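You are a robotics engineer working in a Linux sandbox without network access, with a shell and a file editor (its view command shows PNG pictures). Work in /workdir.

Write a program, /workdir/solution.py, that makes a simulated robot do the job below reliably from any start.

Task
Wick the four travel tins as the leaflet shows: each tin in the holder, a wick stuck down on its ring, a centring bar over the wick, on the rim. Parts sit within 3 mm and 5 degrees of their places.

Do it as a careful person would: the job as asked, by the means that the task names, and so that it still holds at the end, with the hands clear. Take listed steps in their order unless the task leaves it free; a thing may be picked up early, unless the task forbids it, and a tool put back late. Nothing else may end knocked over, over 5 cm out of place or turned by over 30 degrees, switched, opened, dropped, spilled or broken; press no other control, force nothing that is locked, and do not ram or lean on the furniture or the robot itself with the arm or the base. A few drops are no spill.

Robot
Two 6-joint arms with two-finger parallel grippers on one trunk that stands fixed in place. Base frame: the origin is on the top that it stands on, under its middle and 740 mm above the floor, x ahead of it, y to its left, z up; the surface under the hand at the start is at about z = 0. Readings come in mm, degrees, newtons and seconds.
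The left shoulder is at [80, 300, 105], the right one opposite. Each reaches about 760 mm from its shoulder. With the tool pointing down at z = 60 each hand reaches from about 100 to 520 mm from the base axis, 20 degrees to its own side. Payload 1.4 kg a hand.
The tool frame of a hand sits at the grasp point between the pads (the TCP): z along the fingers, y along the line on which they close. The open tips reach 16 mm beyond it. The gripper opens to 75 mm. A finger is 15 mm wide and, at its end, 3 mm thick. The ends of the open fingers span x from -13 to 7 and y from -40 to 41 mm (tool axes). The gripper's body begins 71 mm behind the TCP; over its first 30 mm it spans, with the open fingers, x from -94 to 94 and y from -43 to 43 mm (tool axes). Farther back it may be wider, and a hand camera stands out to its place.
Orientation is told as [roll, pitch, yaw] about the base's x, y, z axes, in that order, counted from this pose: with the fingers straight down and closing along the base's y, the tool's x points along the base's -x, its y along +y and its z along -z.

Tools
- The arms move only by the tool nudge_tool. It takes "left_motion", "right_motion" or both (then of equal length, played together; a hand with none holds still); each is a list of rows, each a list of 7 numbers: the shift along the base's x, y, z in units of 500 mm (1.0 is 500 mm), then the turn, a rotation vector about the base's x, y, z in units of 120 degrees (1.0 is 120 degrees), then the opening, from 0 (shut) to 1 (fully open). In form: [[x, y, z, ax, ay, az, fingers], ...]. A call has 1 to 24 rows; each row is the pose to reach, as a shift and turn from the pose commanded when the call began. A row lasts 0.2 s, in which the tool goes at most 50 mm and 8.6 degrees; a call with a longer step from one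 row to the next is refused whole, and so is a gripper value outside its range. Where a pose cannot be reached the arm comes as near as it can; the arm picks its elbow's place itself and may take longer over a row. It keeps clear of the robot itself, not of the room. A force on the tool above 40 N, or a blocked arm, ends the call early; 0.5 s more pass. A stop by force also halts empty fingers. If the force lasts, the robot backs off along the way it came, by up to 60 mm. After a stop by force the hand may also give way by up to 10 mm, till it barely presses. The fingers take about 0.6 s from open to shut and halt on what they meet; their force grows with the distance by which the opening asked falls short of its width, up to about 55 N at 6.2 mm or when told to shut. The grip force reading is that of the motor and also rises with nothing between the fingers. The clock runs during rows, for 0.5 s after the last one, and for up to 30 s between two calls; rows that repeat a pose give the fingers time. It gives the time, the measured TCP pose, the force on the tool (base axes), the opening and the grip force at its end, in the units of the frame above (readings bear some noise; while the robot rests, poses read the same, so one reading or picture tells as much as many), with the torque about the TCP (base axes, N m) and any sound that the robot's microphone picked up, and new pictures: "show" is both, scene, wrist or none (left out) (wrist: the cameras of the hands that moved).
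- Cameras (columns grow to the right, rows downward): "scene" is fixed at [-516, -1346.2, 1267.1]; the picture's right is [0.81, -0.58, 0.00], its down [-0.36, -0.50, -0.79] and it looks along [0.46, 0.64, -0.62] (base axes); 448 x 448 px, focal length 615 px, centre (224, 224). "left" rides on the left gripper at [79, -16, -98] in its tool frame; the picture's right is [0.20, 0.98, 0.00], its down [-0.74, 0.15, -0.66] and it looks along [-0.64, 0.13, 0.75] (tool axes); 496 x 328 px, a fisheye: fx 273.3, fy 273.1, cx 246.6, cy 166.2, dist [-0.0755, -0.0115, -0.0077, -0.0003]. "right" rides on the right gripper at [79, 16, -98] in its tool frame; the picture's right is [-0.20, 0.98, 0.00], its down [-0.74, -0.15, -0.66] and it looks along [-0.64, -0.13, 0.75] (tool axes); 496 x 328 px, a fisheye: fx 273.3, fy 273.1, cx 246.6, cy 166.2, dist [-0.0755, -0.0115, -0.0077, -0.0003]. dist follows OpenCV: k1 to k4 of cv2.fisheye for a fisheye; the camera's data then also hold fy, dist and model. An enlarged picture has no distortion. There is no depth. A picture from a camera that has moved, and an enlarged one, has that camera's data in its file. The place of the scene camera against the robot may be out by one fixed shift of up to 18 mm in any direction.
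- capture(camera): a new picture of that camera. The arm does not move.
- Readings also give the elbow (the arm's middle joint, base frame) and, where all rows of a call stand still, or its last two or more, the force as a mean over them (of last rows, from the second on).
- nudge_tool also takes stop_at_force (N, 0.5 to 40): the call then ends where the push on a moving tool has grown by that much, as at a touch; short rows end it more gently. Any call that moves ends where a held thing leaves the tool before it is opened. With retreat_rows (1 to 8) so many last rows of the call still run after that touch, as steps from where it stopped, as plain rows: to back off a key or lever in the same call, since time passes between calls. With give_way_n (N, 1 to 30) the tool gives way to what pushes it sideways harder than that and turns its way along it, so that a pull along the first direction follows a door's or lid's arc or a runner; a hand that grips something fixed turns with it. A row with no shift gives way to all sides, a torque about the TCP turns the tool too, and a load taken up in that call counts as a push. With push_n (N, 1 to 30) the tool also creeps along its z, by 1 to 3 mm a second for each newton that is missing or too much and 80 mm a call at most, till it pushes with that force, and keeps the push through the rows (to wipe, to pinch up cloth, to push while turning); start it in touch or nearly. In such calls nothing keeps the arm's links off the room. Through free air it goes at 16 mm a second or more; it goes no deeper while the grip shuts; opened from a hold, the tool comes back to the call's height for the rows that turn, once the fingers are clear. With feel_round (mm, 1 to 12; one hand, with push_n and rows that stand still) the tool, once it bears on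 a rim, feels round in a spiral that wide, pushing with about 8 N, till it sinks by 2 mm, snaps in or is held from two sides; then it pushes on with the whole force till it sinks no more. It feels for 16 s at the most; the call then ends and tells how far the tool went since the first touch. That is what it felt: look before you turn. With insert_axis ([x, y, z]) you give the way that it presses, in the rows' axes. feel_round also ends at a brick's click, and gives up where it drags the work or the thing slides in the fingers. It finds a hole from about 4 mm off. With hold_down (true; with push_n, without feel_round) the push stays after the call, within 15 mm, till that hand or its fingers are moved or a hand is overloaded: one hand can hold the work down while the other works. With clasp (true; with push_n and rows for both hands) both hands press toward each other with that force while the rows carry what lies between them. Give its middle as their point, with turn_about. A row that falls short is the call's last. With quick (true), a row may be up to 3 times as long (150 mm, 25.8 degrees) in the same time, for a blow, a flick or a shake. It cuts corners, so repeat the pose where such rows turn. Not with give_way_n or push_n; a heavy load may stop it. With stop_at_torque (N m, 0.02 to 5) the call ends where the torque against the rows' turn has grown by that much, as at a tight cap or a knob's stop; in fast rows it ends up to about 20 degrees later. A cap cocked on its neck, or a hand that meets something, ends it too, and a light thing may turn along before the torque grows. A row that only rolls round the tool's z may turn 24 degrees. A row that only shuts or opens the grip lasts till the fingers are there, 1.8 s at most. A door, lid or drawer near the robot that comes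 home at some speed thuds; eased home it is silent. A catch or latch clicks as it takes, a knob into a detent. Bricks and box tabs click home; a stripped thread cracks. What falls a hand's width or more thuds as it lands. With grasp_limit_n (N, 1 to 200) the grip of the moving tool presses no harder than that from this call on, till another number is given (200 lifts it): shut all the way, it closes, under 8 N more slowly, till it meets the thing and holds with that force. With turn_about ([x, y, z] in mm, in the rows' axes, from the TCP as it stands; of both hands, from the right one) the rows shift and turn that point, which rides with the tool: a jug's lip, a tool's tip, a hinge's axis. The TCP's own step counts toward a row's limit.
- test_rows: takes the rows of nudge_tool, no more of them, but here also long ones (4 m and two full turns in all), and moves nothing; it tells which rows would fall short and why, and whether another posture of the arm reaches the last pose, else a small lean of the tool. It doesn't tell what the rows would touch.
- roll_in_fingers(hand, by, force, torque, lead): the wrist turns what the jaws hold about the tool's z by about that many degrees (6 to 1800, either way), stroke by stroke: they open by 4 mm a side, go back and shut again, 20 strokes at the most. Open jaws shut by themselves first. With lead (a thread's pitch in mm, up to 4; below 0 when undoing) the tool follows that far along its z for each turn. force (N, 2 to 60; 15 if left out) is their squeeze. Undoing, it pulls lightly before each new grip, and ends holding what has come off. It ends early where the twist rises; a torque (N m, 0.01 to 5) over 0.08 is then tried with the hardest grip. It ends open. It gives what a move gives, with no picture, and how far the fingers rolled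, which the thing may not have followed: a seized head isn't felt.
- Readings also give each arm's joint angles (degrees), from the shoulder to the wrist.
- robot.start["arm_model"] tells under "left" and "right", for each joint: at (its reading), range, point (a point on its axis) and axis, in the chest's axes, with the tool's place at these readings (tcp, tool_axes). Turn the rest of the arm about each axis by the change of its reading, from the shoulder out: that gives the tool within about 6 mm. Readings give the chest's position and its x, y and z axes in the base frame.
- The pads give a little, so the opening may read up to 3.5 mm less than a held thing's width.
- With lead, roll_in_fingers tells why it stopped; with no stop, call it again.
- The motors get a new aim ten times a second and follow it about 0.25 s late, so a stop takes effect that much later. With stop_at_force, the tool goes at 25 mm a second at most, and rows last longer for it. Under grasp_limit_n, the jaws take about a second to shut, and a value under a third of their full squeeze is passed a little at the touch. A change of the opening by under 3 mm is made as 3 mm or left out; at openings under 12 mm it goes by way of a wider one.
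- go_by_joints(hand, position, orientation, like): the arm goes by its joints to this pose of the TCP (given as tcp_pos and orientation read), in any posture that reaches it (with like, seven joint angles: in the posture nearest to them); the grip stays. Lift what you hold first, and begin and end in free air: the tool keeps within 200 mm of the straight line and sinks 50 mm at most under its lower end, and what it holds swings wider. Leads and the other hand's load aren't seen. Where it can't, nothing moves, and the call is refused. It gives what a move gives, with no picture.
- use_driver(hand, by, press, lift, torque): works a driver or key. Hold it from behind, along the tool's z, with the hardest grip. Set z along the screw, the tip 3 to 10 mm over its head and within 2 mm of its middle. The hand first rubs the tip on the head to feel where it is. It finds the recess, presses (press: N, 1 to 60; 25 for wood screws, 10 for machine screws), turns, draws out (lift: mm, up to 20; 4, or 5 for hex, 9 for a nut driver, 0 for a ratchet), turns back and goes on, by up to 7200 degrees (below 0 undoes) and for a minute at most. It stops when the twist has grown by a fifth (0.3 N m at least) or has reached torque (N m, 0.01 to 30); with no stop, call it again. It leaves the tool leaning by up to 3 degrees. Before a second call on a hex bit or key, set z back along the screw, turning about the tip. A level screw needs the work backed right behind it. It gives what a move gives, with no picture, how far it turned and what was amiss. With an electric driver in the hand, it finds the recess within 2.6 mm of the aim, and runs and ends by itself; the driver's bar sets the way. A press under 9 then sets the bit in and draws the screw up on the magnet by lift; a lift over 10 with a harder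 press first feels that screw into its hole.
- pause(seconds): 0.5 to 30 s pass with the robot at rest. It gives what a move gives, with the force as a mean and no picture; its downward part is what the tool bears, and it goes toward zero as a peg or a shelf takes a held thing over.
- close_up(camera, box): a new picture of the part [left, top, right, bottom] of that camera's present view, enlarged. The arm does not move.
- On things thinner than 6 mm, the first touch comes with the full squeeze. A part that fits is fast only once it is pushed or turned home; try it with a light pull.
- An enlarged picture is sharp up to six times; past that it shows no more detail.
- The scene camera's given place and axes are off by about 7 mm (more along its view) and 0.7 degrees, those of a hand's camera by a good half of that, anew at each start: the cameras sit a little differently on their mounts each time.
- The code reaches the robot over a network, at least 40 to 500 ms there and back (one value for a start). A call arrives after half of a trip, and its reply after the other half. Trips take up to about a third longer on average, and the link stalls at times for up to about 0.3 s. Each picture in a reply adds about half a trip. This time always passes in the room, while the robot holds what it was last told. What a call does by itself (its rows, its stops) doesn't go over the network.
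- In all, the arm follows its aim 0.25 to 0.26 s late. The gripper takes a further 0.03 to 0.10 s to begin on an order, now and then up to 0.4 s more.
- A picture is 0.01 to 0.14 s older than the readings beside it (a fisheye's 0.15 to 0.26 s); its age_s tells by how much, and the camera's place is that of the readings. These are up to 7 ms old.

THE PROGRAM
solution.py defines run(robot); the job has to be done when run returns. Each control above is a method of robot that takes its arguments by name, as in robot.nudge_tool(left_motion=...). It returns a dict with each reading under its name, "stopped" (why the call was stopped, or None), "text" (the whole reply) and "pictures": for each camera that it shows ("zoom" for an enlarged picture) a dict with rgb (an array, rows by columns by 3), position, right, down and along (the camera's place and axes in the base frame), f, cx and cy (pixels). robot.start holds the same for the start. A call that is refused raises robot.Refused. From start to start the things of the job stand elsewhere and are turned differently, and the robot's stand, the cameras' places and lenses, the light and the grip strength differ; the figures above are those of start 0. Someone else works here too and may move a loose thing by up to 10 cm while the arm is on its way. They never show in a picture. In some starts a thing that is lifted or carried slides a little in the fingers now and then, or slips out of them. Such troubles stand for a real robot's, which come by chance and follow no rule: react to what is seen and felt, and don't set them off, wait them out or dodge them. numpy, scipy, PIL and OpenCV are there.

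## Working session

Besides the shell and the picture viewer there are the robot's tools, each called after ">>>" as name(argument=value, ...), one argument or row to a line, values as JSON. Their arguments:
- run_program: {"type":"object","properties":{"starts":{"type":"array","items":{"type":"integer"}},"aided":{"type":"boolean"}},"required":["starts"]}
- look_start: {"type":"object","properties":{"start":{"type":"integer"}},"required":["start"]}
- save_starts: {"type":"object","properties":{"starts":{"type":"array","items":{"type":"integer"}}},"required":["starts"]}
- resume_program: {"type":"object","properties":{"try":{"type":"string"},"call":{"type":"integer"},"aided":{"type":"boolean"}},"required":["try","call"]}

Start 0 reads:
clock: 0.0
left_tcp_pos: [397.8, 297.9, 134.8]
left_orientation: [-0.2, 0.0, 0.1]
left_wrist_force: [0.2, 0.3, -0.3]
left_ft_torque: [0.0, -0.04, 0.0]
left_opening: 74.9
left_finger_force: 0.1
left_joint angles: [0.2, 25.0, 0.0, 71.8, 83.2, 89.8, 0.3]
left_elbow: [191.1, 299.2, 344.2]
right_tcp_pos: [398.1, -298.1, 130.8]
right_orientation: [0.1, 0.0, -0.2]
right_wrist_force: [-0.4, 1.1, -0.1]
right_ft_torque: [0.01, -0.05, -0.04]
right_opening: 74.9
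right_finger_force: 0.0
right_joint angles: [0.2, 25.0, 0.0, 72.7, 82.4, 89.9, 0.4]
right_elbow: [190.9, -299.1, 343.8]
chest position: [0.2, -0.1, 104.9]
chest axes: [[1.0, 0.0, 0.0], [0.0, 1.0, 0.0], [0.0, 0.0, 1.0]]
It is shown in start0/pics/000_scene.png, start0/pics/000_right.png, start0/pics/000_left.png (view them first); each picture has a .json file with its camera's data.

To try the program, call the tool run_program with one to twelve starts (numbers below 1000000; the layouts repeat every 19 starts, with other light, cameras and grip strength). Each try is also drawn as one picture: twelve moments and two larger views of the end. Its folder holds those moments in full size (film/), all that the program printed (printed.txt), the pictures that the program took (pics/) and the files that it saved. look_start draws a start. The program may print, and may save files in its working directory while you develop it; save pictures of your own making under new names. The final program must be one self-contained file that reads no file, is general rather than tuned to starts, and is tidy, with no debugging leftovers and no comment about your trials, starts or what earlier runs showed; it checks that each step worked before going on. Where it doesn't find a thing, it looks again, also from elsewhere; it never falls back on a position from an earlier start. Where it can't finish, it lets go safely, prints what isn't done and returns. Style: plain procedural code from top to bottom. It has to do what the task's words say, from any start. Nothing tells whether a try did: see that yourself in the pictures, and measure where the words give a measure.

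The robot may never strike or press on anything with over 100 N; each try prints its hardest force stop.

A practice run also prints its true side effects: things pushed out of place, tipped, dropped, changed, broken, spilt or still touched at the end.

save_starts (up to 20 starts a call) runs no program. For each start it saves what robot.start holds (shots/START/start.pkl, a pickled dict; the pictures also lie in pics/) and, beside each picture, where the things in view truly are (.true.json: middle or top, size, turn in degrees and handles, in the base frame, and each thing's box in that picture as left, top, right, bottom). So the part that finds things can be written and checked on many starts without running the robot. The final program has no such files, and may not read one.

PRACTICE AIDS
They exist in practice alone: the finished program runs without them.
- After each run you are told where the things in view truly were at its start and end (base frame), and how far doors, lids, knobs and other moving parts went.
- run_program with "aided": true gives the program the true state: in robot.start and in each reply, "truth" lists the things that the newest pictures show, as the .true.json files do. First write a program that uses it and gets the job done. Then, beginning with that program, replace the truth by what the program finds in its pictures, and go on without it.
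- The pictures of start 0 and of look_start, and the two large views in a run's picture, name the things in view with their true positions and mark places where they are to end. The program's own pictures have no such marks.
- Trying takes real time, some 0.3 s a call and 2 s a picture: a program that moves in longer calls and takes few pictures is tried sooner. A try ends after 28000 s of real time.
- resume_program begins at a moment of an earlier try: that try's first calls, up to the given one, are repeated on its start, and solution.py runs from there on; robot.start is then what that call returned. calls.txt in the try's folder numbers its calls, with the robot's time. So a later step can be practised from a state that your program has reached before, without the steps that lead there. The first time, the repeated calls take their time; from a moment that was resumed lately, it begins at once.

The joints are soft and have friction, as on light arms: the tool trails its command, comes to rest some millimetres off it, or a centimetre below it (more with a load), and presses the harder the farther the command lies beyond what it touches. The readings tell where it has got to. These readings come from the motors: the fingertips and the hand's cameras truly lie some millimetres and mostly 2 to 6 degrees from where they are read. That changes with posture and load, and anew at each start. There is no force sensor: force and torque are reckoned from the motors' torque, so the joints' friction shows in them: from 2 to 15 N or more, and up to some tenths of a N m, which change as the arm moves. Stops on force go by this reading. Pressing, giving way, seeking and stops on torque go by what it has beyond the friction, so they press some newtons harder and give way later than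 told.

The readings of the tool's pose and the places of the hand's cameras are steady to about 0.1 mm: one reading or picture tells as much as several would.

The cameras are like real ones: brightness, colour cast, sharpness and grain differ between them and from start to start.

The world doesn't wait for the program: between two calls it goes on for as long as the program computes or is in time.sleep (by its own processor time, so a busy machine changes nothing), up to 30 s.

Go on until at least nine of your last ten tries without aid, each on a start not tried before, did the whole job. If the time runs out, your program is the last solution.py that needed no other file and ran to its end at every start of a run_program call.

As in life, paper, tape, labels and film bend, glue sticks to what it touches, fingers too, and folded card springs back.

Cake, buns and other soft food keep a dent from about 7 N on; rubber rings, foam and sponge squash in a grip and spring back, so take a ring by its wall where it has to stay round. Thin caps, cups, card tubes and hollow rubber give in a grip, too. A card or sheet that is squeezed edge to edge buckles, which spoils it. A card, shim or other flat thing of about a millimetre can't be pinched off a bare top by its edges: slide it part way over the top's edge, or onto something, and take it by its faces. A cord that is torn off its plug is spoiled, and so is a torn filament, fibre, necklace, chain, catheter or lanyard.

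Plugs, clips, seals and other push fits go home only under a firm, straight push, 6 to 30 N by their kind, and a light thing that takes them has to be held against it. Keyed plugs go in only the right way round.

```bash
cd /workdir; ls -laR . | head -50; cat start0/pics/*.json; nproc; free -g; python3 -c "import cv2, scipy, numpy; print(cv2.__version__, scipy.__version__, numpy.__version__)"; pip list 2>/dev/null
```

```text
.:
total 16
drwxr-xr-x  4 agent agent 4096 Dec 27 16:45 .
drwxr-xr-x 22 root  root  4096 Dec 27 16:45 ..
drwxr-xr-x  2 agent agent 4096 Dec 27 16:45 pics
drwxr-xr-x  3 agent agent 4096 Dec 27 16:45 start0

./pics:
total 8
drwxr-xr-x 2 agent agent 4096 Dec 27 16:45 .
drwxr-xr-x 4 agent agent 4096 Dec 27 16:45 ..

./start0:
total 12
drwxr-xr-x 3 agent agent 4096 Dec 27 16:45 .
drwxr-xr-x 4 agent agent 4096 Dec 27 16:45 ..
drwxr-xr-x 2 agent agent 4096 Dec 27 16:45 pics

./start0/pics:
total 820
drwxr-xr-x 2 agent agent   4096 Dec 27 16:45 .
drwxr-xr-x 3 agent agent   4096 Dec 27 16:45 ..
-rw-r--r-- 1 agent agent    275 Jan  1  1970 000_left.json
-rw-r--r-- 1 agent agent 213043 Jan  1  1970 000_left.png
-rw-r--r-- 1 agent agent    273 Jan  1  1970 000_right.json
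-rw-r--r-- 1 agent agent 254670 Jan  1  1970 000_right.png
-rw-r--r-- 1 agent agent    195 Jan  1  1970 000_scene.json
-rw-r--r-- 1 agent agent 343373 Jan  1  1970 000_scene.png
{"position": [320.3, 282.3, 232.7], "right": [-0.2078, 0.9782, -0.0051], "down": [0.7374, 0.1601, 0.6563], "along": [0.6428, 0.1326, -0.7545], "f": 273.3, "cx": 246.6, "cy": 166.2, "fy": 273.1, "dist": [-0.0755, -0.0115, -0.0077, -0.0003], "model": "fisheye", "age_s": 0.169}{"position": [320.0, -281.8, 228.4], "right": [0.2035, 0.9791, 0.0], "down": [0.7387, -0.1536, 0.6563], "along": [0.6426, -0.1336, -0.7544], "f": 273.3, "cx": 246.6, "cy": 166.2, "fy": 273.1, "dist": [-0.0755, -0.0115, -0.0077, -0.0003], "model": "fisheye", "age_s": 0.173}{"position": [-516.0, -1346.2, 1267.1], "right": [0.815, -0.5794, 0.0], "down": [-0.3588, -0.5047, -0.7852], "along": [0.455, 0.64, -0.6192], "f": 615.4, "cx": 224.0, "cy": 224.0, "age_s": 0.109}2
               total        used        free      shared  buff/cache   available
Mem:               3           0           3           0           0           3
Swap:              0           0           0
4.12.0 1.16.1 2.3.5
```

View /workdir/start0/pics/000_scene.png

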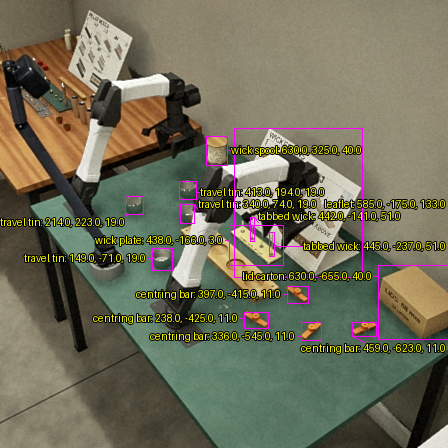

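View /workdir/start0/pics/000_right.png

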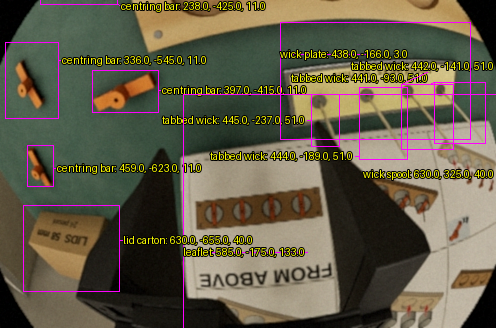

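View /workdir/start0/pics/000_left.png

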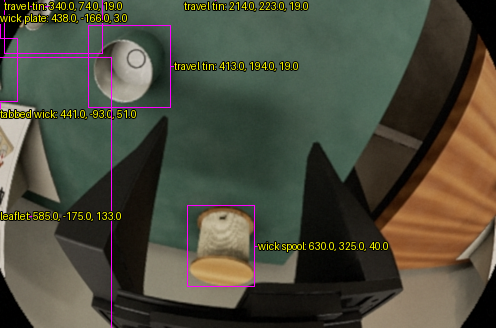

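>>> save_starts(
  starts=[0,1,2,3,4,5,6,7,8,9,10,11,12,13,14,15,16,17,18],
)

```text
shots/0: start.pkl, pics/000_scene.true.json, pics/000_right.true.json, pics/000_left.true.json
shots/1: start.pkl, pics/000_scene.true.json, pics/000_right.true.json, pics/000_left.true.json
shots/2: start.pkl, pics/000_scene.true.json, pics/000_right.true.json, pics/000_left.true.json
shots/3: start.pkl, pics/000_scene.true.json, pics/000_right.true.json, pics/000_left.true.json
shots/4: start.pkl, pics/000_scene.true.json, pics/000_right.true.json, pics/000_left.true.json
shots/5: start.pkl, pics/000_scene.true.json, pics/000_right.true.json, pics/000_left.true.json
shots/6: start.pkl, pics/000_scene.true.json, pics/000_right.true.json, pics/000_left.true.json
shots/7: start.pkl, pics/000_scene.true.json, pics/000_right.true.json, pics/000_left.true.json
shots/8: start.pkl, pics/000_scene.true.json, pics/000_right.true.json, pics/000_left.true.json
shots/9: start.pkl, pics/000_scene.true.json, pics/000_right.true.json, pics/000_left.true.json
shots/10: start.pkl, pics/000_scene.true.json, pics/000_right.true.json, pics/000_left.true.json
shots/11: start.pkl, pics/000_scene.true.json, pics/000_right.true.json, pics/000_left.true.json
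shots/12: start.pkl, pics/000_scene.true.json, pics/000_right.true.json, pics/000_left.true.json
shots/13: start.pkl, pics/000_scene.true.json, pics/000_right.true.json, pics/000_left.true.json
shots/14: start.pkl, pics/000_scene.true.json, pics/000_right.true.json, pics/000_left.true.json
shots/15: start.pkl, pics/000_scene.true.json, pics/000_right.true.json, pics/000_left.true.json
shots/16: start.pkl, pics/000_scene.true.json, pics/000_right.true.json, pics/000_left.true.json
shots/17: start.pkl, pics/000_scene.true.json, pics/000_right.true.json, pics/000_left.true.json
shots/18: start.pkl, pics/000_scene.true.json, pics/000_right.true.json, pics/000_left.true.json
```

```bash
cd /workdir; ls -R shots/0; cat shots/0/pics/000_scene.true.json; echo; python3 -c "
import pickle
s=pickle.load(open('shots/0/start.pkl','rb'))
for k,v in s.items():
    if k=='pictures':
        for c,p in v.items(): print(c,{a:(b if a!='rgb' else b.shape) for a,b in p.items()})
    else: print(k,repr(v))
"
```

```text
shots/0:
pics
start.pkl

shots/0/pics:
000_left.json
000_left.png
000_left.true.json
000_right.json
000_right.png
000_right.true.json
000_scene.json
000_scene.png
000_scene.true.json
{"time_s": 0.0, "things": [{"name": "travel tin", "centre": [214.0, 223.0, 19.0], "size": [58.0, 58.0, 38.0], "yaw": -63.0, "tilt": 0, "foot_top_z": [0.0, 38.0], "box": [125, 196, 143, 214]}, {"name": "tabbed wick", "centre": [441.0, -93.0, 51.0], "size": [15.0, 15.0, 90.0], "yaw": 92.0, "tilt": 0, "foot_top_z": [6.0, 96.0]}, {"name": "centring bar", "centre": [459.0, -623.0, 11.0], "size": [71.0, 18.0, 22.0], "yaw": 170.0, "tilt": 0, "foot_top_z": [0.0, 22.0], "box": [352, 322, 376, 336]}, {"name": "travel tin", "centre": [413.0, 194.0, 19.0], "size": [58.0, 58.0, 38.0], "yaw": -127.0, "tilt":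 0, "foot_top_z": [0.0, 38.0], "box": [179, 181, 196, 199]}, {"name": "tabbed wick", "centre": [442.0, -141.0, 51.0], "size": [15.0, 15.0, 90.0], "yaw": 92.0, "tilt": 0, "foot_top_z": [6.0, 96.0], "box": [250, 217, 254, 241]}, {"name": "centring bar", "centre": [238.0, -425.0, 11.0], "size": [71.0, 18.0, 22.0], "yaw": 106.0, "tilt": 0, "foot_top_z": [0.0, 22.0], "box": [244, 312, 268, 328]}, {"name": "travel tin", "centre": [340.0, 74.0, 19.0], "size": [58.0, 58.0, 38.0], "yaw": -80.0, "tilt": 0, "foot_top_z": [0.0, 38.0], "box": [180, 204, 194, 223]}, {"name": "tabbed wick", "centre": [444.0, -189.0, 51.0], "size": [15.0, 15.0, 90.0], "yaw": 92.0, "tilt": 0, "foot_top_z": [6.0, 96.0]}, {"name": "centring bar", "centre": [336.0, -545.0, 11.0], "size": [71.0, 18.0, 22.0], "yaw": 11.0, "tilt": 0, "foot_top_z": [0.0, 22.0], "box": [301, 322, 321, 340]}, {"name": "travel tin", "centre": [149.0, -71.0, 19.0], "size": [58.0, 58.0, 38.0], "yaw": 65.0, "tilt": 0, "foot_top_z": [0.0, 38.0], "box": [152, 248, 172, 270]}, {"name": "tabbed wick", "centre": [445.0, -237.0, 51.0], "size": [15.0, 15.0, 90.0], "yaw": 92.0, "tilt": 0, "foot_top_z": [6.0, 96.0], "box": [269, 232, 274, 256]}, {"name": "centring bar", "centre": [397.0, -415.0, 11.0], "size": [71.0, 18.0, 22.0], "yaw": -85.0, "tilt": 0, "foot_top_z": [0.0, 22.0], "box": [287, 286, 308, 303]}, {"name": "wick plate", "centre": [438.0, -166.0, 3.0], "size": [200.0, 60.0, 6.0], "yaw": -88.0, "tilt": 0, "foot_top_z": [0.0, 6.0], "box": [229, 225, 283, 265]}, {"name": "leaflet", "centre": [585.0, -175.0, 133.0], "size": [420.0, 193.0, 265.0], "yaw": -90.0, "tilt": 0, "foot_top_z": [0.0, 265.0], "box": [234, 128, 362, 277]}, {"name": "wick spool", "centre": [630.0, 325.0, 40.0], "size": [80.0, 80.0, 80.0], "yaw": 90.0, "tilt": 0, "foot_top_z":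 [0.0, 80.0], "box": [206, 136, 227, 165]}, {"name": "lid carton", "centre": [630.0, -655.0, 40.0], "size": [180.0, 120.0, 80.0], "yaw": -97.0, "tilt": 0, "foot_top_z": [0.0, 80.0], "box": [378, 265, 448, 339]}]}
stopped None
text 'clock: 0.0\nleft_tcp_pos: [397.8, 297.9, 134.8]\nleft_orientation: [-0.2, 0.0, 0.1]\nleft_wrist_force: [0.2, 0.3, -0.3]\nleft_ft_torque: [0.0, -0.04, 0.0]\nleft_opening: 74.9\nleft_finger_force: 0.1\nleft_joint angles: [0.2, 25.0, 0.0, 71.8, 83.2, 89.8, 0.3]\nleft_elbow: [191.1, 299.2, 344.2]\nright_tcp_pos: [398.1, -298.1, 130.8]\nright_orientation: [0.1, 0.0, -0.2]\nright_wrist_force: [-0.4, 1.1, -0.1]\nright_ft_torque: [0.01, -0.05, -0.04]\nright_opening: 74.9\nright_finger_force: 0.0\nright_joint angles: [0.2, 25.0, 0.0, 72.7, 82.4, 89.9, 0.4]\nright_elbow: [190.9, -299.1, 343.8]\nchest position: [0.2, -0.1, 104.9]\nchest axes: [[1.0, 0.0, 0.0], [0.0, 1.0, 0.0], [0.0, 0.0, 1.0]]'
clock 0.0
left_tcp_pos [397.8, 297.9, 134.8]
left_orientation [-0.2, 0.0, 0.1]
left_wrist_force [0.2, 0.3, -0.3]
left_ft_torque [0.0, -0.04, 0.0]
left_opening 74.9
left_finger_force 0.1
left_joint angles [0.2, 25.0, 0.0, 71.8, 83.2, 89.8, 0.3]
left_elbow [191.1, 299.2, 344.2]
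right_tcp_pos [398.1, -298.1, 130.8]
right_orientation [0.1, 0.0, -0.2]
right_wrist_force [-0.4, 1.1, -0.1]
right_ft_torque [0.01, -0.05, -0.04]
right_opening 74.9
right_finger_force 0.0
right_joint angles [0.2, 25.0, 0.0, 72.7, 82.4, 89.9, 0.4]
right_elbow [190.9, -299.1, 343.8]
chest position [0.2, -0.1, 104.9]
chest axes [[1.0, 0.0, 0.0], [0.0, 1.0, 0.0], [0.0, 0.0, 1.0]]
scene {'position': array([ -516. , -1346.2,  1267.1]), 'right': array([ 0.815 , -0.5794,  0.    ]), 'down': array([-0.3588, -0.5047, -0.7852]), 'along': array([ 0.455 ,  0.64  , -0.6192]), 'f': 615.4, 'cx': 224.0, 'cy': 224.0, 'age_s': 0.109, 'rgb': (448, 448, 3)}
right {'position': array([ 320. , -281.8,  228.4]), 'right': array([0.2035, 0.9791, 0.    ]), 'down': array([ 0.7387, -0.1536,  0.6563]), 'along': array([ 0.6426, -0.1336, -0.7544]), 'f': 273.3, 'cx': 246.6, 'cy': 166.2, 'fy': 273.1, 'dist': array([-0.0755, -0.0115, -0.0077, -0.0003]), 'model': 'fisheye', 'age_s': 0.173, 'rgb': (328, 496, 3)}
left {'position': array([320.3, 282.3, 232.7]), 'right': array([-0.2078,  0.9782, -0.0051]), 'down': array([0.7374, 0.1601, 0.6563]), 'along': array([ 0.6428,  0.1326, -0.7545]), 'f': 273.3, 'cx': 246.6, 'cy': 166.2, 'fy': 273.1, 'dist': array([-0.0755, -0.0115, -0.0077, -0.0003]), 'model': 'fisheye', 'age_s': 0.169, 'rgb': (328, 496, 3)}
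arm_model {'left': {'at': [0.23, 24.96, 0.0, 71.82, 83.21, 89.81, 0.34], 'range': [[-148.0, 173.0], [-88.0, 118.0], [0.0, 0.0], [2.0, 175.0], [-88.0, 88.0], [2.0, 178.0], [-118.0, 118.0]], 'point': [[60.0, 300.0, -40.9], [80.0, 299.9, 0.0], [80.0, 299.9, 0.0], [191.4, 299.5, 239.4], [441.8, 298.5, 270.0], [481.3, 298.3, 196.1], [441.8, 298.4, 160.7]], 'axis': [[0.0, 0.0, -1.0], [0.0039, 1.0, 0.0], [0.0, 0.0, 0.0], [0.0039, 1.0, 0.0], [0.0039, 1.0, 0.0], [1.0, -0.0039, 0.0003], [-0.0003, 0.0034, 1.0]], 'slides': [False, False, False, False, False, False, False], 'tcp': [397.8, 297.9, 29.7], 'tool_axes': [[-1.0, -0.0019, -0.0003], [-0.0019, 1.0, -0.0034], [0.0003, -0.0034, -1.0]]}, 'right': {'at': [0.21, 24.97, 0.0, 72.71, 82.37, 89.91, 0.42], 'range': [[-148.0, 173.0], [-88.0, 118.0], [0.0, 0.0], [2.0, 175.0], [-88.0, 88.0], [2.0, 178.0], [-118.0, 118.0]], 'point': [[60.0, -300.0, -40.9], [80.0, -299.9, 0.0], [80.0, -299.9, 0.0], [191.4, -299.5, 239.4], [442.2, -298.6, 266.1], [481.7, -298.4, 192.1], [442.2, -298.5, 156.8]], 'axis': [[0.0, 0.0, 1.0], [-0.0037, 1.0, 0.0], [0.0, 0.0, 0.0], [-0.0037, 1.0, 0.0], [-0.0037, 1.0, 0.0], [-1.0, -0.0037, 0.0008], [-0.0008, 0.0015, -1.0]], 'slides': [False, False, False, False, False, False, False], 'tcp': [398.1, -298.2, 25.8], 'tool_axes': [[-1.0, 0.0036, 0.0008], [0.0036, 1.0, 0.0015], [-0.0008, 0.0015, -1.0]]}}
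```

```bash
cd /workdir; python3 -c "
import cv2,numpy as np
ims=[cv2.imread(f'shots/{i}/pics/000_scene.png') for i in range(19)]
ims.append(ims[0]*0)
for k in range(2):
  sub=ims[k*12:k*12+12]
  rows=[np.hstack(sub[r*4:r*4+4]) for r in range(len(sub)//4)]
  cv2.imwrite(f'pics/all_scene{k}.png',np.vstack(rows))
"
```

```text
(no output)
```

View /workdir/pics/all_scene0.png

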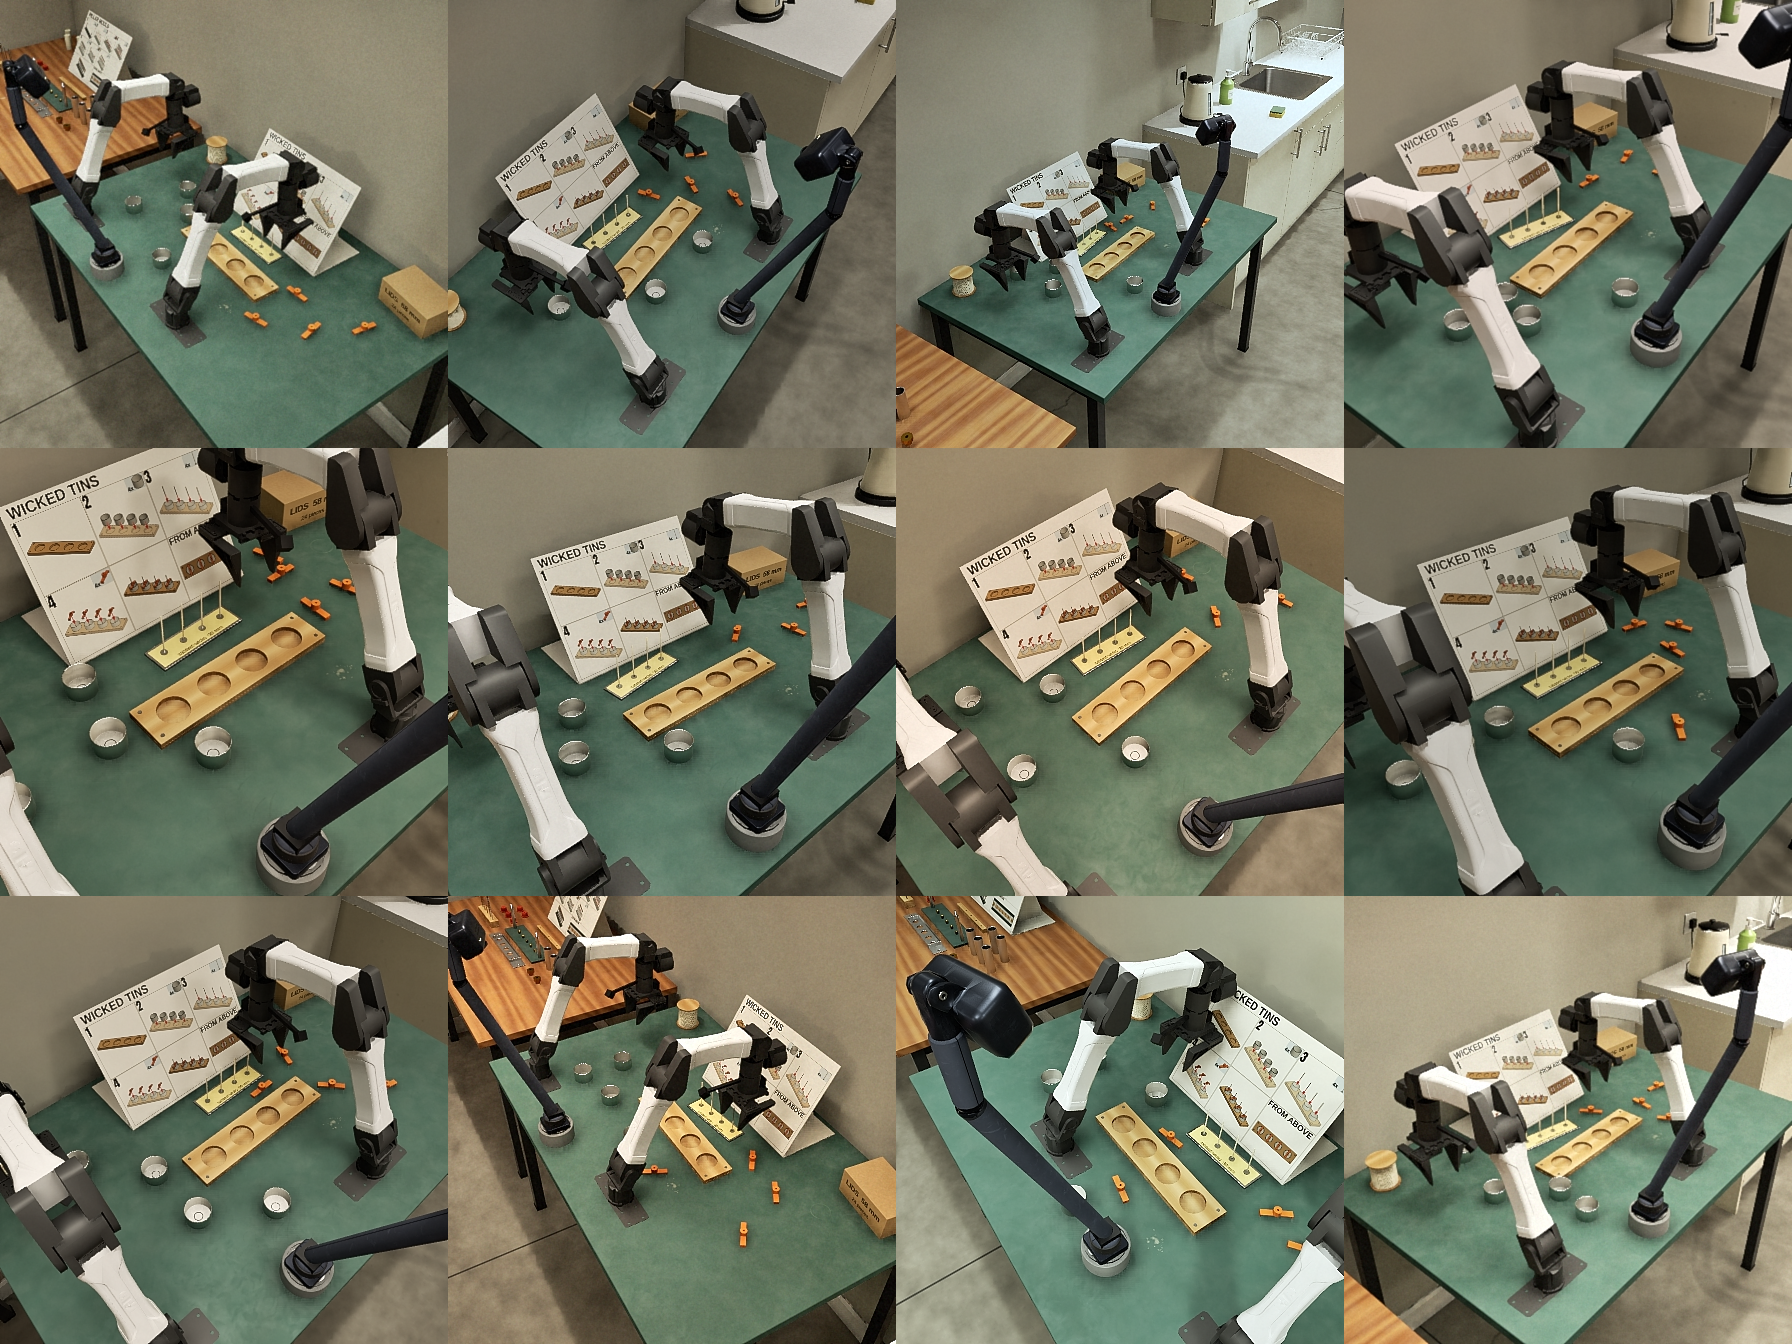

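View /workdir/pics/all_scene1.png

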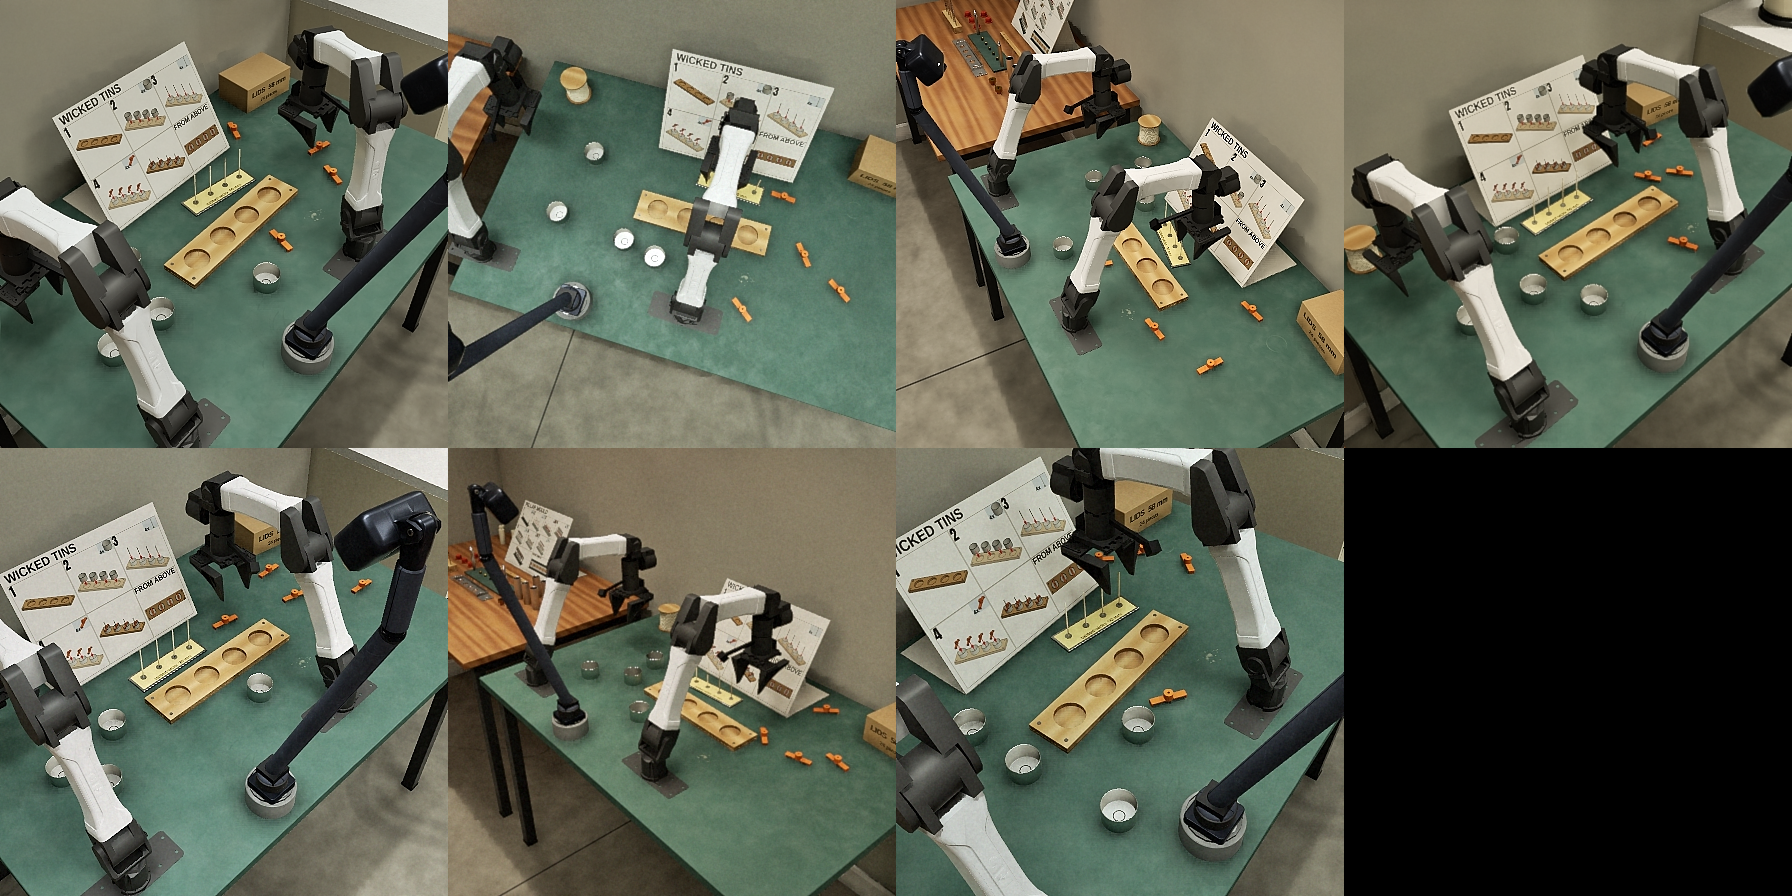

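```bash
cd /workdir; python3 -c "
import json,pickle
for i in range(19):
    T={}
    for c in ('scene','left','right'):
        for t in json.load(open(f'shots/{i}/pics/000_{c}.true.json'))['things']:
            T[(t['name'],tuple(t['centre']))]=t
    s=pickle.load(open(f'shots/{i}/start.pkl','rb'))
    print(i, s['left_tcp_pos'], s['right_tcp_pos'], s['pictures']['scene']['position'], s['pictures']['scene']['f'], s['pictures']['left']['f'],s['pictures']['right']['f'], s['chest position'])
    names=sorted(set(k[0] for k in T))
    for n in names:
        print('   ',n,[(int(t['centre'][0]),int(t['centre'][1]),int(t['yaw'])) for k,t in T.items() if k[0]==n], set(tuple(t['size']) for k,t in T.items() if k[0]==n))
" | cut -c1-200 | head -75
```

```text
0 [397.8, 297.9, 134.8] [398.1, -298.1, 130.8] [ -516.  -1346.2  1267.1] 615.4 273.3 273.3 [0.2, -0.1, 104.9]
    centring bar [(459, -623, 170), (238, -425, 106), (336, -545, 11), (397, -415, -85)] {(71.0, 18.0, 22.0)}
    leaflet [(585, -175, -90)] {(420.0, 193.0, 265.0)}
    lid carton [(630, -655, -97)] {(180.0, 120.0, 80.0)}
    tabbed wick [(441, -93, 92), (442, -141, 92), (444, -189, 92), (445, -237, 92)] {(15.0, 15.0, 90.0)}
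    travel tin [(214, 223, -63), (413, 194, -127), (340, 74, -80), (149, -71, 65)] {(58.0, 58.0, 38.0)}
    wick plate [(438, -166, -88)] {(200.0, 60.0, 6.0)}
    wick spool [(630, 325, 90)] {(80.0, 80.0, 80.0)}
1 [398.3, 297.7, 134.5] [397.3, -297.6, 131.7] [-324.2  820.7 1437. ] 615.4 273.3 273.3 [0.2, -0.0, 105.0]
    centring bar [(419, -464, -137), (446, -230, -168), (217, -370, -27), (360, -341, -31)] {(71.0, 18.0, 22.0)}
    leaflet [(619, -75, -90)] {(420.0, 193.0, 265.0)}
    lid carton [(630, -555, -97)] {(180.0, 120.0, 80.0)}
    tabbed wick [(472, 15, 82), (465, -32, 82), (457, -80, 82), (450, -127, 82)] {(15.0, 15.0, 90.0)}
    travel tin [(203, -156, -9), (443, 111, -106), (218, 61, -129), (402, 245, -31)] {(58.0, 58.0, 38.0)}
    wick plate [(456, -55, -98)] {(200.0, 60.0, 6.0)}
    wick spool [(630, 425, 90)] {(80.0, 80.0, 80.0)}
2 [398.9, 298.1, 119.2] [398.7, -297.7, 130.8] [-800.8 1434.4 1300.2] 615.4 273.3 273.3 [-0.0, -0.2, 105.0]
    centring bar [(439, -406, 82), (458, -318, -16), (415, -572, -53)] {(71.0, 18.0, 22.0)}
    leaflet [(619, -175, -90)] {(420.0, 193.0, 265.0)}
    lid carton [(630, -655, -97)] {(180.0, 120.0, 80.0)}
    tabbed wick [(461, -101, 95), (466, -149, 95), (470, -197, 95), (474, -245, 95)] {(15.0, 15.0, 90.0)}
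    travel tin [(142, -25, 116), (443, 40, -58), (362, 157, -124), (534, 152, 80)] {(58.0, 58.0, 38.0)}
    wick plate [(463, -174, -85)] {(200.0, 60.0, 6.0)}
    wick spool [(630, 325, 90)] {(80.0, 80.0, 80.0)}
3 [399.8, 297.8, 111.6] [399.2, -298.1, 130.6] [-368.3  784.1  934.7] 615.4 273.3 273.3 [-0.0, 0.1, 105.0]
    centring bar [(454, -626, -78), (465, -442, 84), (225, -546, -54), (310, -598, 4)] {(71.0, 18.0, 22.0)}
    leaflet [(619, -175, -90)] {(420.0, 193.0, 265.0)}
    lid carton [(630, -655, -97)] {(180.0, 120.0, 80.0)}
    tabbed wick [(471, -111, 73), (457, -157, 73), (443, -203, 73), (428, -249, 73)] {(15.0, 15.0, 90.0)}
    travel tin [(349, 197, -94), (126, -88, -22), (327, 79, -89), (243, 105, 100)] {(58.0, 58.0, 38.0)}
    wick plate [(445, -179, -107)] {(200.0, 60.0, 6.0)}
    wick spool [(630, 325, 90)] {(80.0, 80.0, 80.0)}
4 [398.9, 297.5, 131.6] [399.1, -298.1, 130.8] [-227.   347.7  816.7] 615.4 273.3 273.3 [0.1, 0.3, 105.1]
    centring bar [(349, -421, 179), (538, -472, 14), (475, -449, 93), (352, -519, 15)] {(71.0, 18.0, 22.0)}
    leaflet [(619, -175, -90)] {(420.0, 193.0, 265.0)}
    lid carton [(630, -655, -97)] {(180.0, 120.0, 80.0)}
    tabbed wick [(446, -116, 93), (449, -164, 93), (451, -212, 93), (454, -260, 93)] {(15.0, 15.0, 90.0)}
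    travel tin [(325, 254, 13), (471, 48, -101), (337, 78, -131), (213, -37, -79)] {(58.0, 58.0, 38.0)}
    wick plate [(445, -188, -87)] {(200.0, 60.0, 6.0)}
    wick spool [(630, 325, 90)] {(80.0, 80.0, 80.0)}
5 [399.5, 297.9, 113.9] [397.2, -298.0, 129.5] [-274.5  420.   726.4] 485.9 273.3 273.3 [0.0, -0.1, 105.1]
    centring bar [(356, -536, -172), (421, -677, -102), (281, -639, 112), (440, -403, 126)] {(71.0, 18.0, 22.0)}
    leaflet [(619, -175, -90)] {(420.0, 193.0, 265.0)}
    lid carton [(630, -655, -97)] {(180.0, 120.0, 80.0)}
    tabbed wick [(454, -31, 99), (462, -79, 99), (470, -126, 99), (478, -173, 99)] {(15.0, 15.0, 90.0)}
    travel tin [(507, 197, -133), (427, 106, -81), (314, 166, -156), (212, -8, -19)] {(58.0, 58.0, 38.0)}
    wick plate [(461, -103, -81)] {(200.0, 60.0, 6.0)}
    wick spool [(630, 325, 90)] {(80.0, 80.0, 80.0)}
6 [398.5, 298.1, 131.4] [398.9, -297.8, 130.9] [-59.7 328.6 898.8] 457.0 273.3 273.3 [0.1, 0.1, 104.9]
    centring bar [(352, -635, 111), (251, -643, -173), (337, -465, 140), (508, -525, 12)] {(71.0, 18.0, 22.0)}
    leaflet [(619, -175, -90)] {(420.0, 193.0, 265.0)}
    lid carton [(630, -655, -97)] {(180.0, 120.0, 80.0)}
    tabbed wick [(470, -112, 83), (464, -160, 83), (459, -208, 83), (453, -255, 83)] {(15.0, 15.0, 90.0)}
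    travel tin [(336, 178, -39), (557, 160, 62), (452, 1, -73), (204, -19, 85)] {(58.0, 58.0, 38.0)}
    wick plate [(457, -183, -97)] {(200.0, 60.0, 6.0)}
    wick spool [(630, 325, 90)] {(80.0, 80.0, 80.0)}
7 [399.0, 297.7, 128.1] [400.0, -297.8, 130.2] [-219.1  499.8  695.2] 515.4 273.3 273.3 [0.1, 0.1, 104.9]
    centring bar [(487, -450, 77), (351, -430, 173), (405, -531, -165), (171, -208, -42)] {(71.0, 18.0, 22.0)}
    leaflet [(619, -175, -90)] {(420.0, 193.0, 265.0)}
    lid carton [(630, -655, -97)] {(180.0, 120.0, 80.0)}
    tabbed wick [(469, -95, 89), (468, -143, 89), (467, -191, 89), (466, -239, 89)] {(15.0, 15.0, 90.0)}
    travel tin [(197, -82, 67), (407, 151, 50), (415, 50, 6), (410, 261, 39)] {(58.0, 58.0, 38.0)}
    wick plate [(463, -167, -91)] {(200.0, 60.0, 6.0)}
    wick spool [(630, 325, 90)] {(80.0, 80.0, 80.0)}
8 [398.0, 297.4, 131.0] [398.6, -298.0, 130.7] [-117.   324.1  887.4] 439.4 273.3 273.3 [-0.0, -0.1, 104.9]
    centring bar [(445, -412, -18), (399, -277, 92), (283, -423, -137), (184, -526, 78)] {(71.0, 18.0, 22.0)}
    leaflet [(612, -156, -90)] {(420.0, 193.0, 265.0)}
    lid carton [(630, -655, -97)] {(180.0, 120.0, 80.0)}
    tabbed wick [(463, -143, 91), (463, -191, 91), (464, -239, 91), (465, -287, 91)] {(15.0, 15.0, 90.0)}
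    travel tin [(137, -59, 167), (378, 87, 75), (507, 210, 62), (233, 81, 86)] {(58.0, 58.0, 38.0)}
    wick plate [(459, -215, -89)] {(200.0, 60.0, 6.0)}
    wick spool [(630, 325, 90)] {(80.0, 80.0, 80.0)}
9 [399.0, 298.0, 123.5] [399.0, -298.0, 131.0] [ -357.1 -1291.1  1240.6] 615.4 273.3 273.3 [0.2, 0.0, 104.8]
    centring bar [(271, -563, 55), (423, -490, 58), (437, -362, -127), (178, -268, 152)] {(71.0, 18.0, 22.0)}
    leaflet [(611, -181, -89)] {(420.0, 193.0, 265.0)}
```

```bash
cd /workdir; cat > solution.py <<'E'
import numpy as np
def run(robot):
    print([m for m in dir(robot) if not m.startswith('_')])
    r=robot.close_up(camera='scene', box=[0,0,230,230])
    r=robot.close_up(camera='scene', box=[30,60,130,200])
    r=robot.close_up(camera='scene', box=[120,0,240,110])
    r=robot.close_up(camera='scene', box=[120,90,230,190])
    r=robot.close_up(camera='scene', box=[140,130,240,230])
    r=robot.close_up(camera='scene', box=[260,100,360,190])
    r=robot.close_up(camera='scene', box=[120,220,240,330])
    print(r['text']); print({k:v for k,v in r['pictures']['zoom'].items() if k!='rgb'}, r['pictures']['zoom']['rgb'].shape)
    r=robot.close_up(camera='right', box=[0,30,160,140])
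    print(r['text']); print({k:v for k,v in r['pictures']['zoom'].items() if k!='rgb'}, r['pictures']['zoom']['rgb'].shape)
    r=robot.close_up(camera='right', box=[280,40,490,160])
    print(r['text']); print({k:v for k,v in r['pictures']['zoom'].items() if k!='rgb'}, r['pictures']['zoom']['rgb'].shape)
    r=robot.close_up(camera='right', box=[180,170,340,300])
    print(r.get('truth'))
E
```

```text
(no output)
```

>>> run_program(
  starts=[4],
  aided=true,
)

```text
start 4: the program ran to its end; ended at 2 s after 10 calls; force stops 0; side effects: none; picture: runs/002_start4/film.png
truly, at the start (base frame, mm): travel tin middle [325.0, 254.0, 19.0], turned 13.0 degrees; tabbed wick middle [446.0, -116.0, 51.0], turned 93.0 degrees; centring bar middle [349.0, -421.0, 11.0], turned 179.0 degrees; travel tin middle [471.0, 48.0, 19.0], turned -101.0 degrees; tabbed wick middle [449.0, -164.0, 51.0], turned 93.0 degrees; centring bar middle [538.0, -472.0, 11.0], turned 14.0 degrees; travel tin middle [337.0, 78.0, 19.0], turned -131.0 degrees; tabbed wick middle [451.0, -212.0, 51.0], turned 93.0 degrees; centring bar middle [475.0, -449.0, 11.0], turned 93.0 degrees; travel tin middle [213.0, -37.0, 19.0], turned -79.0 degrees; tabbed wick middle [454.0, -260.0, 51.0], turned 93.0 degrees; centring bar middle [352.0, -519.0, 11.0], turned 15.0 degrees; wick plate middle [445.0, -188.0, 3.0], turned -87.0 degrees; leaflet middle [619.0, -175.0, 133.0], turned -90.0 degrees; wick spool middle [630.0, 325.0, 40.0], turned 90.0 degrees; lid carton middle [630.0, -655.0, 40.0], turned -97.0 degrees
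truly, at the end (base frame, mm): travel tin middle [325.0, 254.0, 19.0], turned 13.0 degrees; tabbed wick middle [446.0, -116.0, 51.0], turned 93.0 degrees; centring bar middle [349.0, -421.0, 11.0], turned 179.0 degrees; travel tin middle [471.0, 48.0, 19.0], turned -101.0 degrees; tabbed wick middle [449.0, -164.0, 51.0], turned 93.0 degrees; centring bar middle [538.0, -472.0, 11.0], turned 14.0 degrees; travel tin middle [337.0, 78.0, 19.0], turned -131.0 degrees; tabbed wick middle [451.0, -212.0, 51.0], turned 93.0 degrees; centring bar middle [475.0, -449.0, 11.0], turned 93.0 degrees; travel tin middle [213.0, -37.0, 19.0], turned -79.0 degrees; tabbed wick middle [454.0, -260.0, 51.0], turned 93.0 degrees; centring bar middle [352.0, -519.0, 11.0], turned 15.0 degrees; wick plate middle [445.0, -188.0, 3.0], turned -87.0 degrees; leaflet middle [619.0, -175.0, 133.0], turned -90.0 degrees; wick spool middle [630.0, 325.0, 40.0], turned 90.0 degrees; lid carton middle [630.0, -655.0, 40.0], turned -97.0 degrees
7} (496, 496, 3)
0.86 times; it has an f, cx and cy of its own
{'position': array([ 319.5, -282.5,  228.3]), 'right': array([0.1952, 0.9807, 0.0058]), 'down': array([ 0.7372, -0.1506,  0.6588]), 'along': array([ 0.6469, -0.1244, -0.7523]), 'f': 233.8, 'cx': -5.5, 'cy': 501.1, 'age_s': 0.224} (496, 496, 3)
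[{'name': 'travel tin', 'centre': [325.0, 254.0, 19.0], 'size': [58.0, 58.0, 38.0], 'yaw': 13.0, 'tilt': 0, 'foot_top_z': [0.0, 38.0]}, {'name': 'tabbed wick', 'centre': [446.0, -116.0, 51.0], 'size': [15.0, 15.0, 90.0], 'yaw': 93.0, 'tilt': 0, 'foot_top_z': [6.0, 96.0]}, {'name': 'centring bar', 'centre': [349.0, -421.0, 11.0], 'size': [71.0, 18.0, 22.0], 'yaw': 179.0, 'tilt': 0, 'foot_top_z': [0.0, 22.0]}, {'name': 'travel tin', 'centre': [471.0, 48.0, 19.0], 'size': [58.0, 58.0, 38.0], 'yaw': -101.0, 'tilt': 0, 'foot_top_z': [0.0, 38.0]}, {'name': 'tabbed wick', 'centre': [449.0, -164.0, 51.0], 'size': [15.0, 15.0, 90.0], 'yaw': 93.0, 'tilt': 0, 'foot_top_z': [6.0, 96.0]}, {'name': 'centring bar', 'centre': [538.0, -472.0, 11.0], 'size': [71.0, 18.0, 22.0], 'yaw': 14.0, 'tilt': 0, 'foot_top_z': [0.0, 22.0]}, {'name': 'travel tin', 'centre': [337.0, 78.0, 19.0], 'size': [58.0, 58.0, 38.0], 'yaw': -131.0, 'tilt': 0, 'foot_top_z': [0.0, 38.0]}, {'name': 'tabbed wick', 'centre': [451.0, -212.0, 51.0], 'size': [15.0, 15.0, 90.0], 'yaw': 93.0, 'tilt': 0, 'foot_top_z': [6.0, 96.0]}, {'name': 'centring bar', 'centre': [475.0, -449.0, 11.0], 'size': [71.0, 18.0, 22.0], 'yaw': 93.0, 'tilt': 0, 'foot_top_z': [0.0, 22.0]}, {'name': 'travel tin', 'centre': [213.0, -37.0, 19.0], 'size': [58.0, 58.0, 38.0], 'yaw': -79.0, 'tilt': 0, 'foot_top_z': [0.0, 38.0]}, {'name': 'tabbed wick', 'centre': [454.0, -260.0, 51.0], 'size': [15.0, 15.0, 90.0], 'yaw': 93.0, 'tilt': 0, 'foot_top_z': [6.0, 96.0]}, {'name': 'centring bar', 'centre': [352.0, -519.0, 11.0], 'size': [71.0, 18.0, 22.0], 'yaw': 15.0, 'tilt': 0, 'foot_top_z': [0.0, 22.0]}, {'name': 'wick plate', 'centre': [445.0, -188.0, 3.0], 'size': [200.0, 60.0, 6.0], 'yaw': -87.0, 'tilt': 0, 'foot_top_z': [0.0, 6.0]}, {'name': 'leaflet', 'centre':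 [619.0, -175.0, 133.0], 'size': [420.0, 193.0, 265.0], 'yaw': -90.0, 'tilt': 0, 'foot_top_z': [0.0, 265.0]}, {'name': 'wick spool', 'centre': [630.0, 325.0, 40.0], 'size': [80.0, 80.0, 80.0], 'yaw': 90.0, 'tilt': 0, 'foot_top_z': [0.0, 80.0]}, {'name': 'lid carton', 'centre': [630.0, -655.0, 40.0], 'size': [180.0, 120.0, 80.0], 'yaw': -97.0, 'tilt': 0, 'foot_top_z': [0.0, 80.0]}]
```

```bash
cd /workdir; ls -R runs/002_start4 | head -70; cut -c1-400 runs/002_start4/printed.txt | head -20; cat runs/002_start4/calls.txt; python3 -c "
import cv2,numpy as np,glob
fs=sorted(glob.glob('runs/002_start4/pics/*zoom*.png'))
ims=[cv2.resize(cv2.imread(f),(496,496)) for f in fs]
print([cv2.imread(f).shape for f in fs])
ims+= [ims[0]*0]*2
cv2.imwrite('pics/z.png',np.vstack([np.hstack(ims[r*4:r*4+4]) for r in range(3)]))
"
```

```text
runs/002_start4:
calls.txt
film
film.png
pics
printed.txt
solution.py

runs/002_start4/film:
00_0s.png
01_0s.png
02_0s.png
03_0s.png
04_0s.png
05_0s.png
06_2s.png
07_2s.png
08_2s.png
09_2s.png
10_2s.png
11_2s.png

runs/002_start4/pics:
000_left.json
000_left.png
000_right.json
000_right.png
000_scene.json
000_scene.png
001_zoom.json
001_zoom.png
002_zoom.json
002_zoom.png
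003_zoom.json
003_zoom.png
004_zoom.json
004_zoom.png
005_zoom.json
005_zoom.png
006_zoom.json
006_zoom.png
007_zoom.json
007_zoom.png
008_zoom.json
008_zoom.png
009_zoom.json
009_zoom.png
010_zoom.json
010_zoom.png
['Refused', 'start']
3.73 times; it has an f, cx and cy of its own
{'position': array([-227. ,  347.7,  816.7]), 'right': array([-0.6542, -0.7563,  0.    ]), 'down': array([-0.5494,  0.4752, -0.6873]), 'along': array([ 0.5198, -0.4497, -0.7264]), 'f': 2297.6, 'cx': 388.3, 'cy': 33.6, 'age_s': 0.068} (448, 448, 3)
0.89 times; it has an f, cx and cy of its own
{'position': array([ 319.5, -282.5,  228.3]), 'right': array([0.1952, 0.9807, 0.0058]), 'down': array([ 0.7372, -0.1506,  0.6588]), 'along': array([ 0.6469, -0.1244, -0.7523]), 'f': 242.7, 'cx': 520.2, 'cy': 520.2, 'age_s': 0.227} (496, 496, 3)
0.86 times; it has an f, cx and cy of its own
{'position': array([ 319.5, -282.5,  228.3]), 'right': array([0.1952, 0.9807, 0.0058]), 'down': array([ 0.7372, -0.1506,  0.6588]), 'along': array([ 0.6469, -0.1244, -0.7523]), 'f': 233.8, 'cx': -5.5, 'cy': 501.1, 'age_s': 0.224} (496, 496, 3)
[{'name': 'travel tin', 'centre': [325.0, 254.0, 19.0], 'size': [58.0, 58.0, 38.0], 'yaw': 13.0, 'tilt': 0, 'foot_top_z': [0.0, 38.0]}, {'name': 'tabbed wick', 'centre': [446.0, -116.0, 51.0], 'size': [15.0, 15.0, 90.0], 'yaw': 93.0, 'tilt': 0, 'foot_top_z': [6.0, 96.0]}, {'name': 'centring bar', 'centre': [349.0, -421.0, 11.0], 'size': [71.0, 18.0, 22.0], 'yaw': 179.0, 'tilt': 0, 'foot_top_z': [0
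1 0.1 s close_up
2 0.3 s close_up
3 0.5 s close_up
4 0.8 s close_up
5 1.0 s close_up
6 1.2 s close_up
7 1.4 s close_up
8 1.6 s close_up
9 1.9 s close_up
10 2.1 s close_up
[(448, 448, 3), (448, 448, 3), (448, 448, 3), (448, 448, 3), (448, 448, 3), (448, 448, 3), (448, 448, 3), (496, 496, 3), (496, 496, 3), (496, 496, 3)]
```

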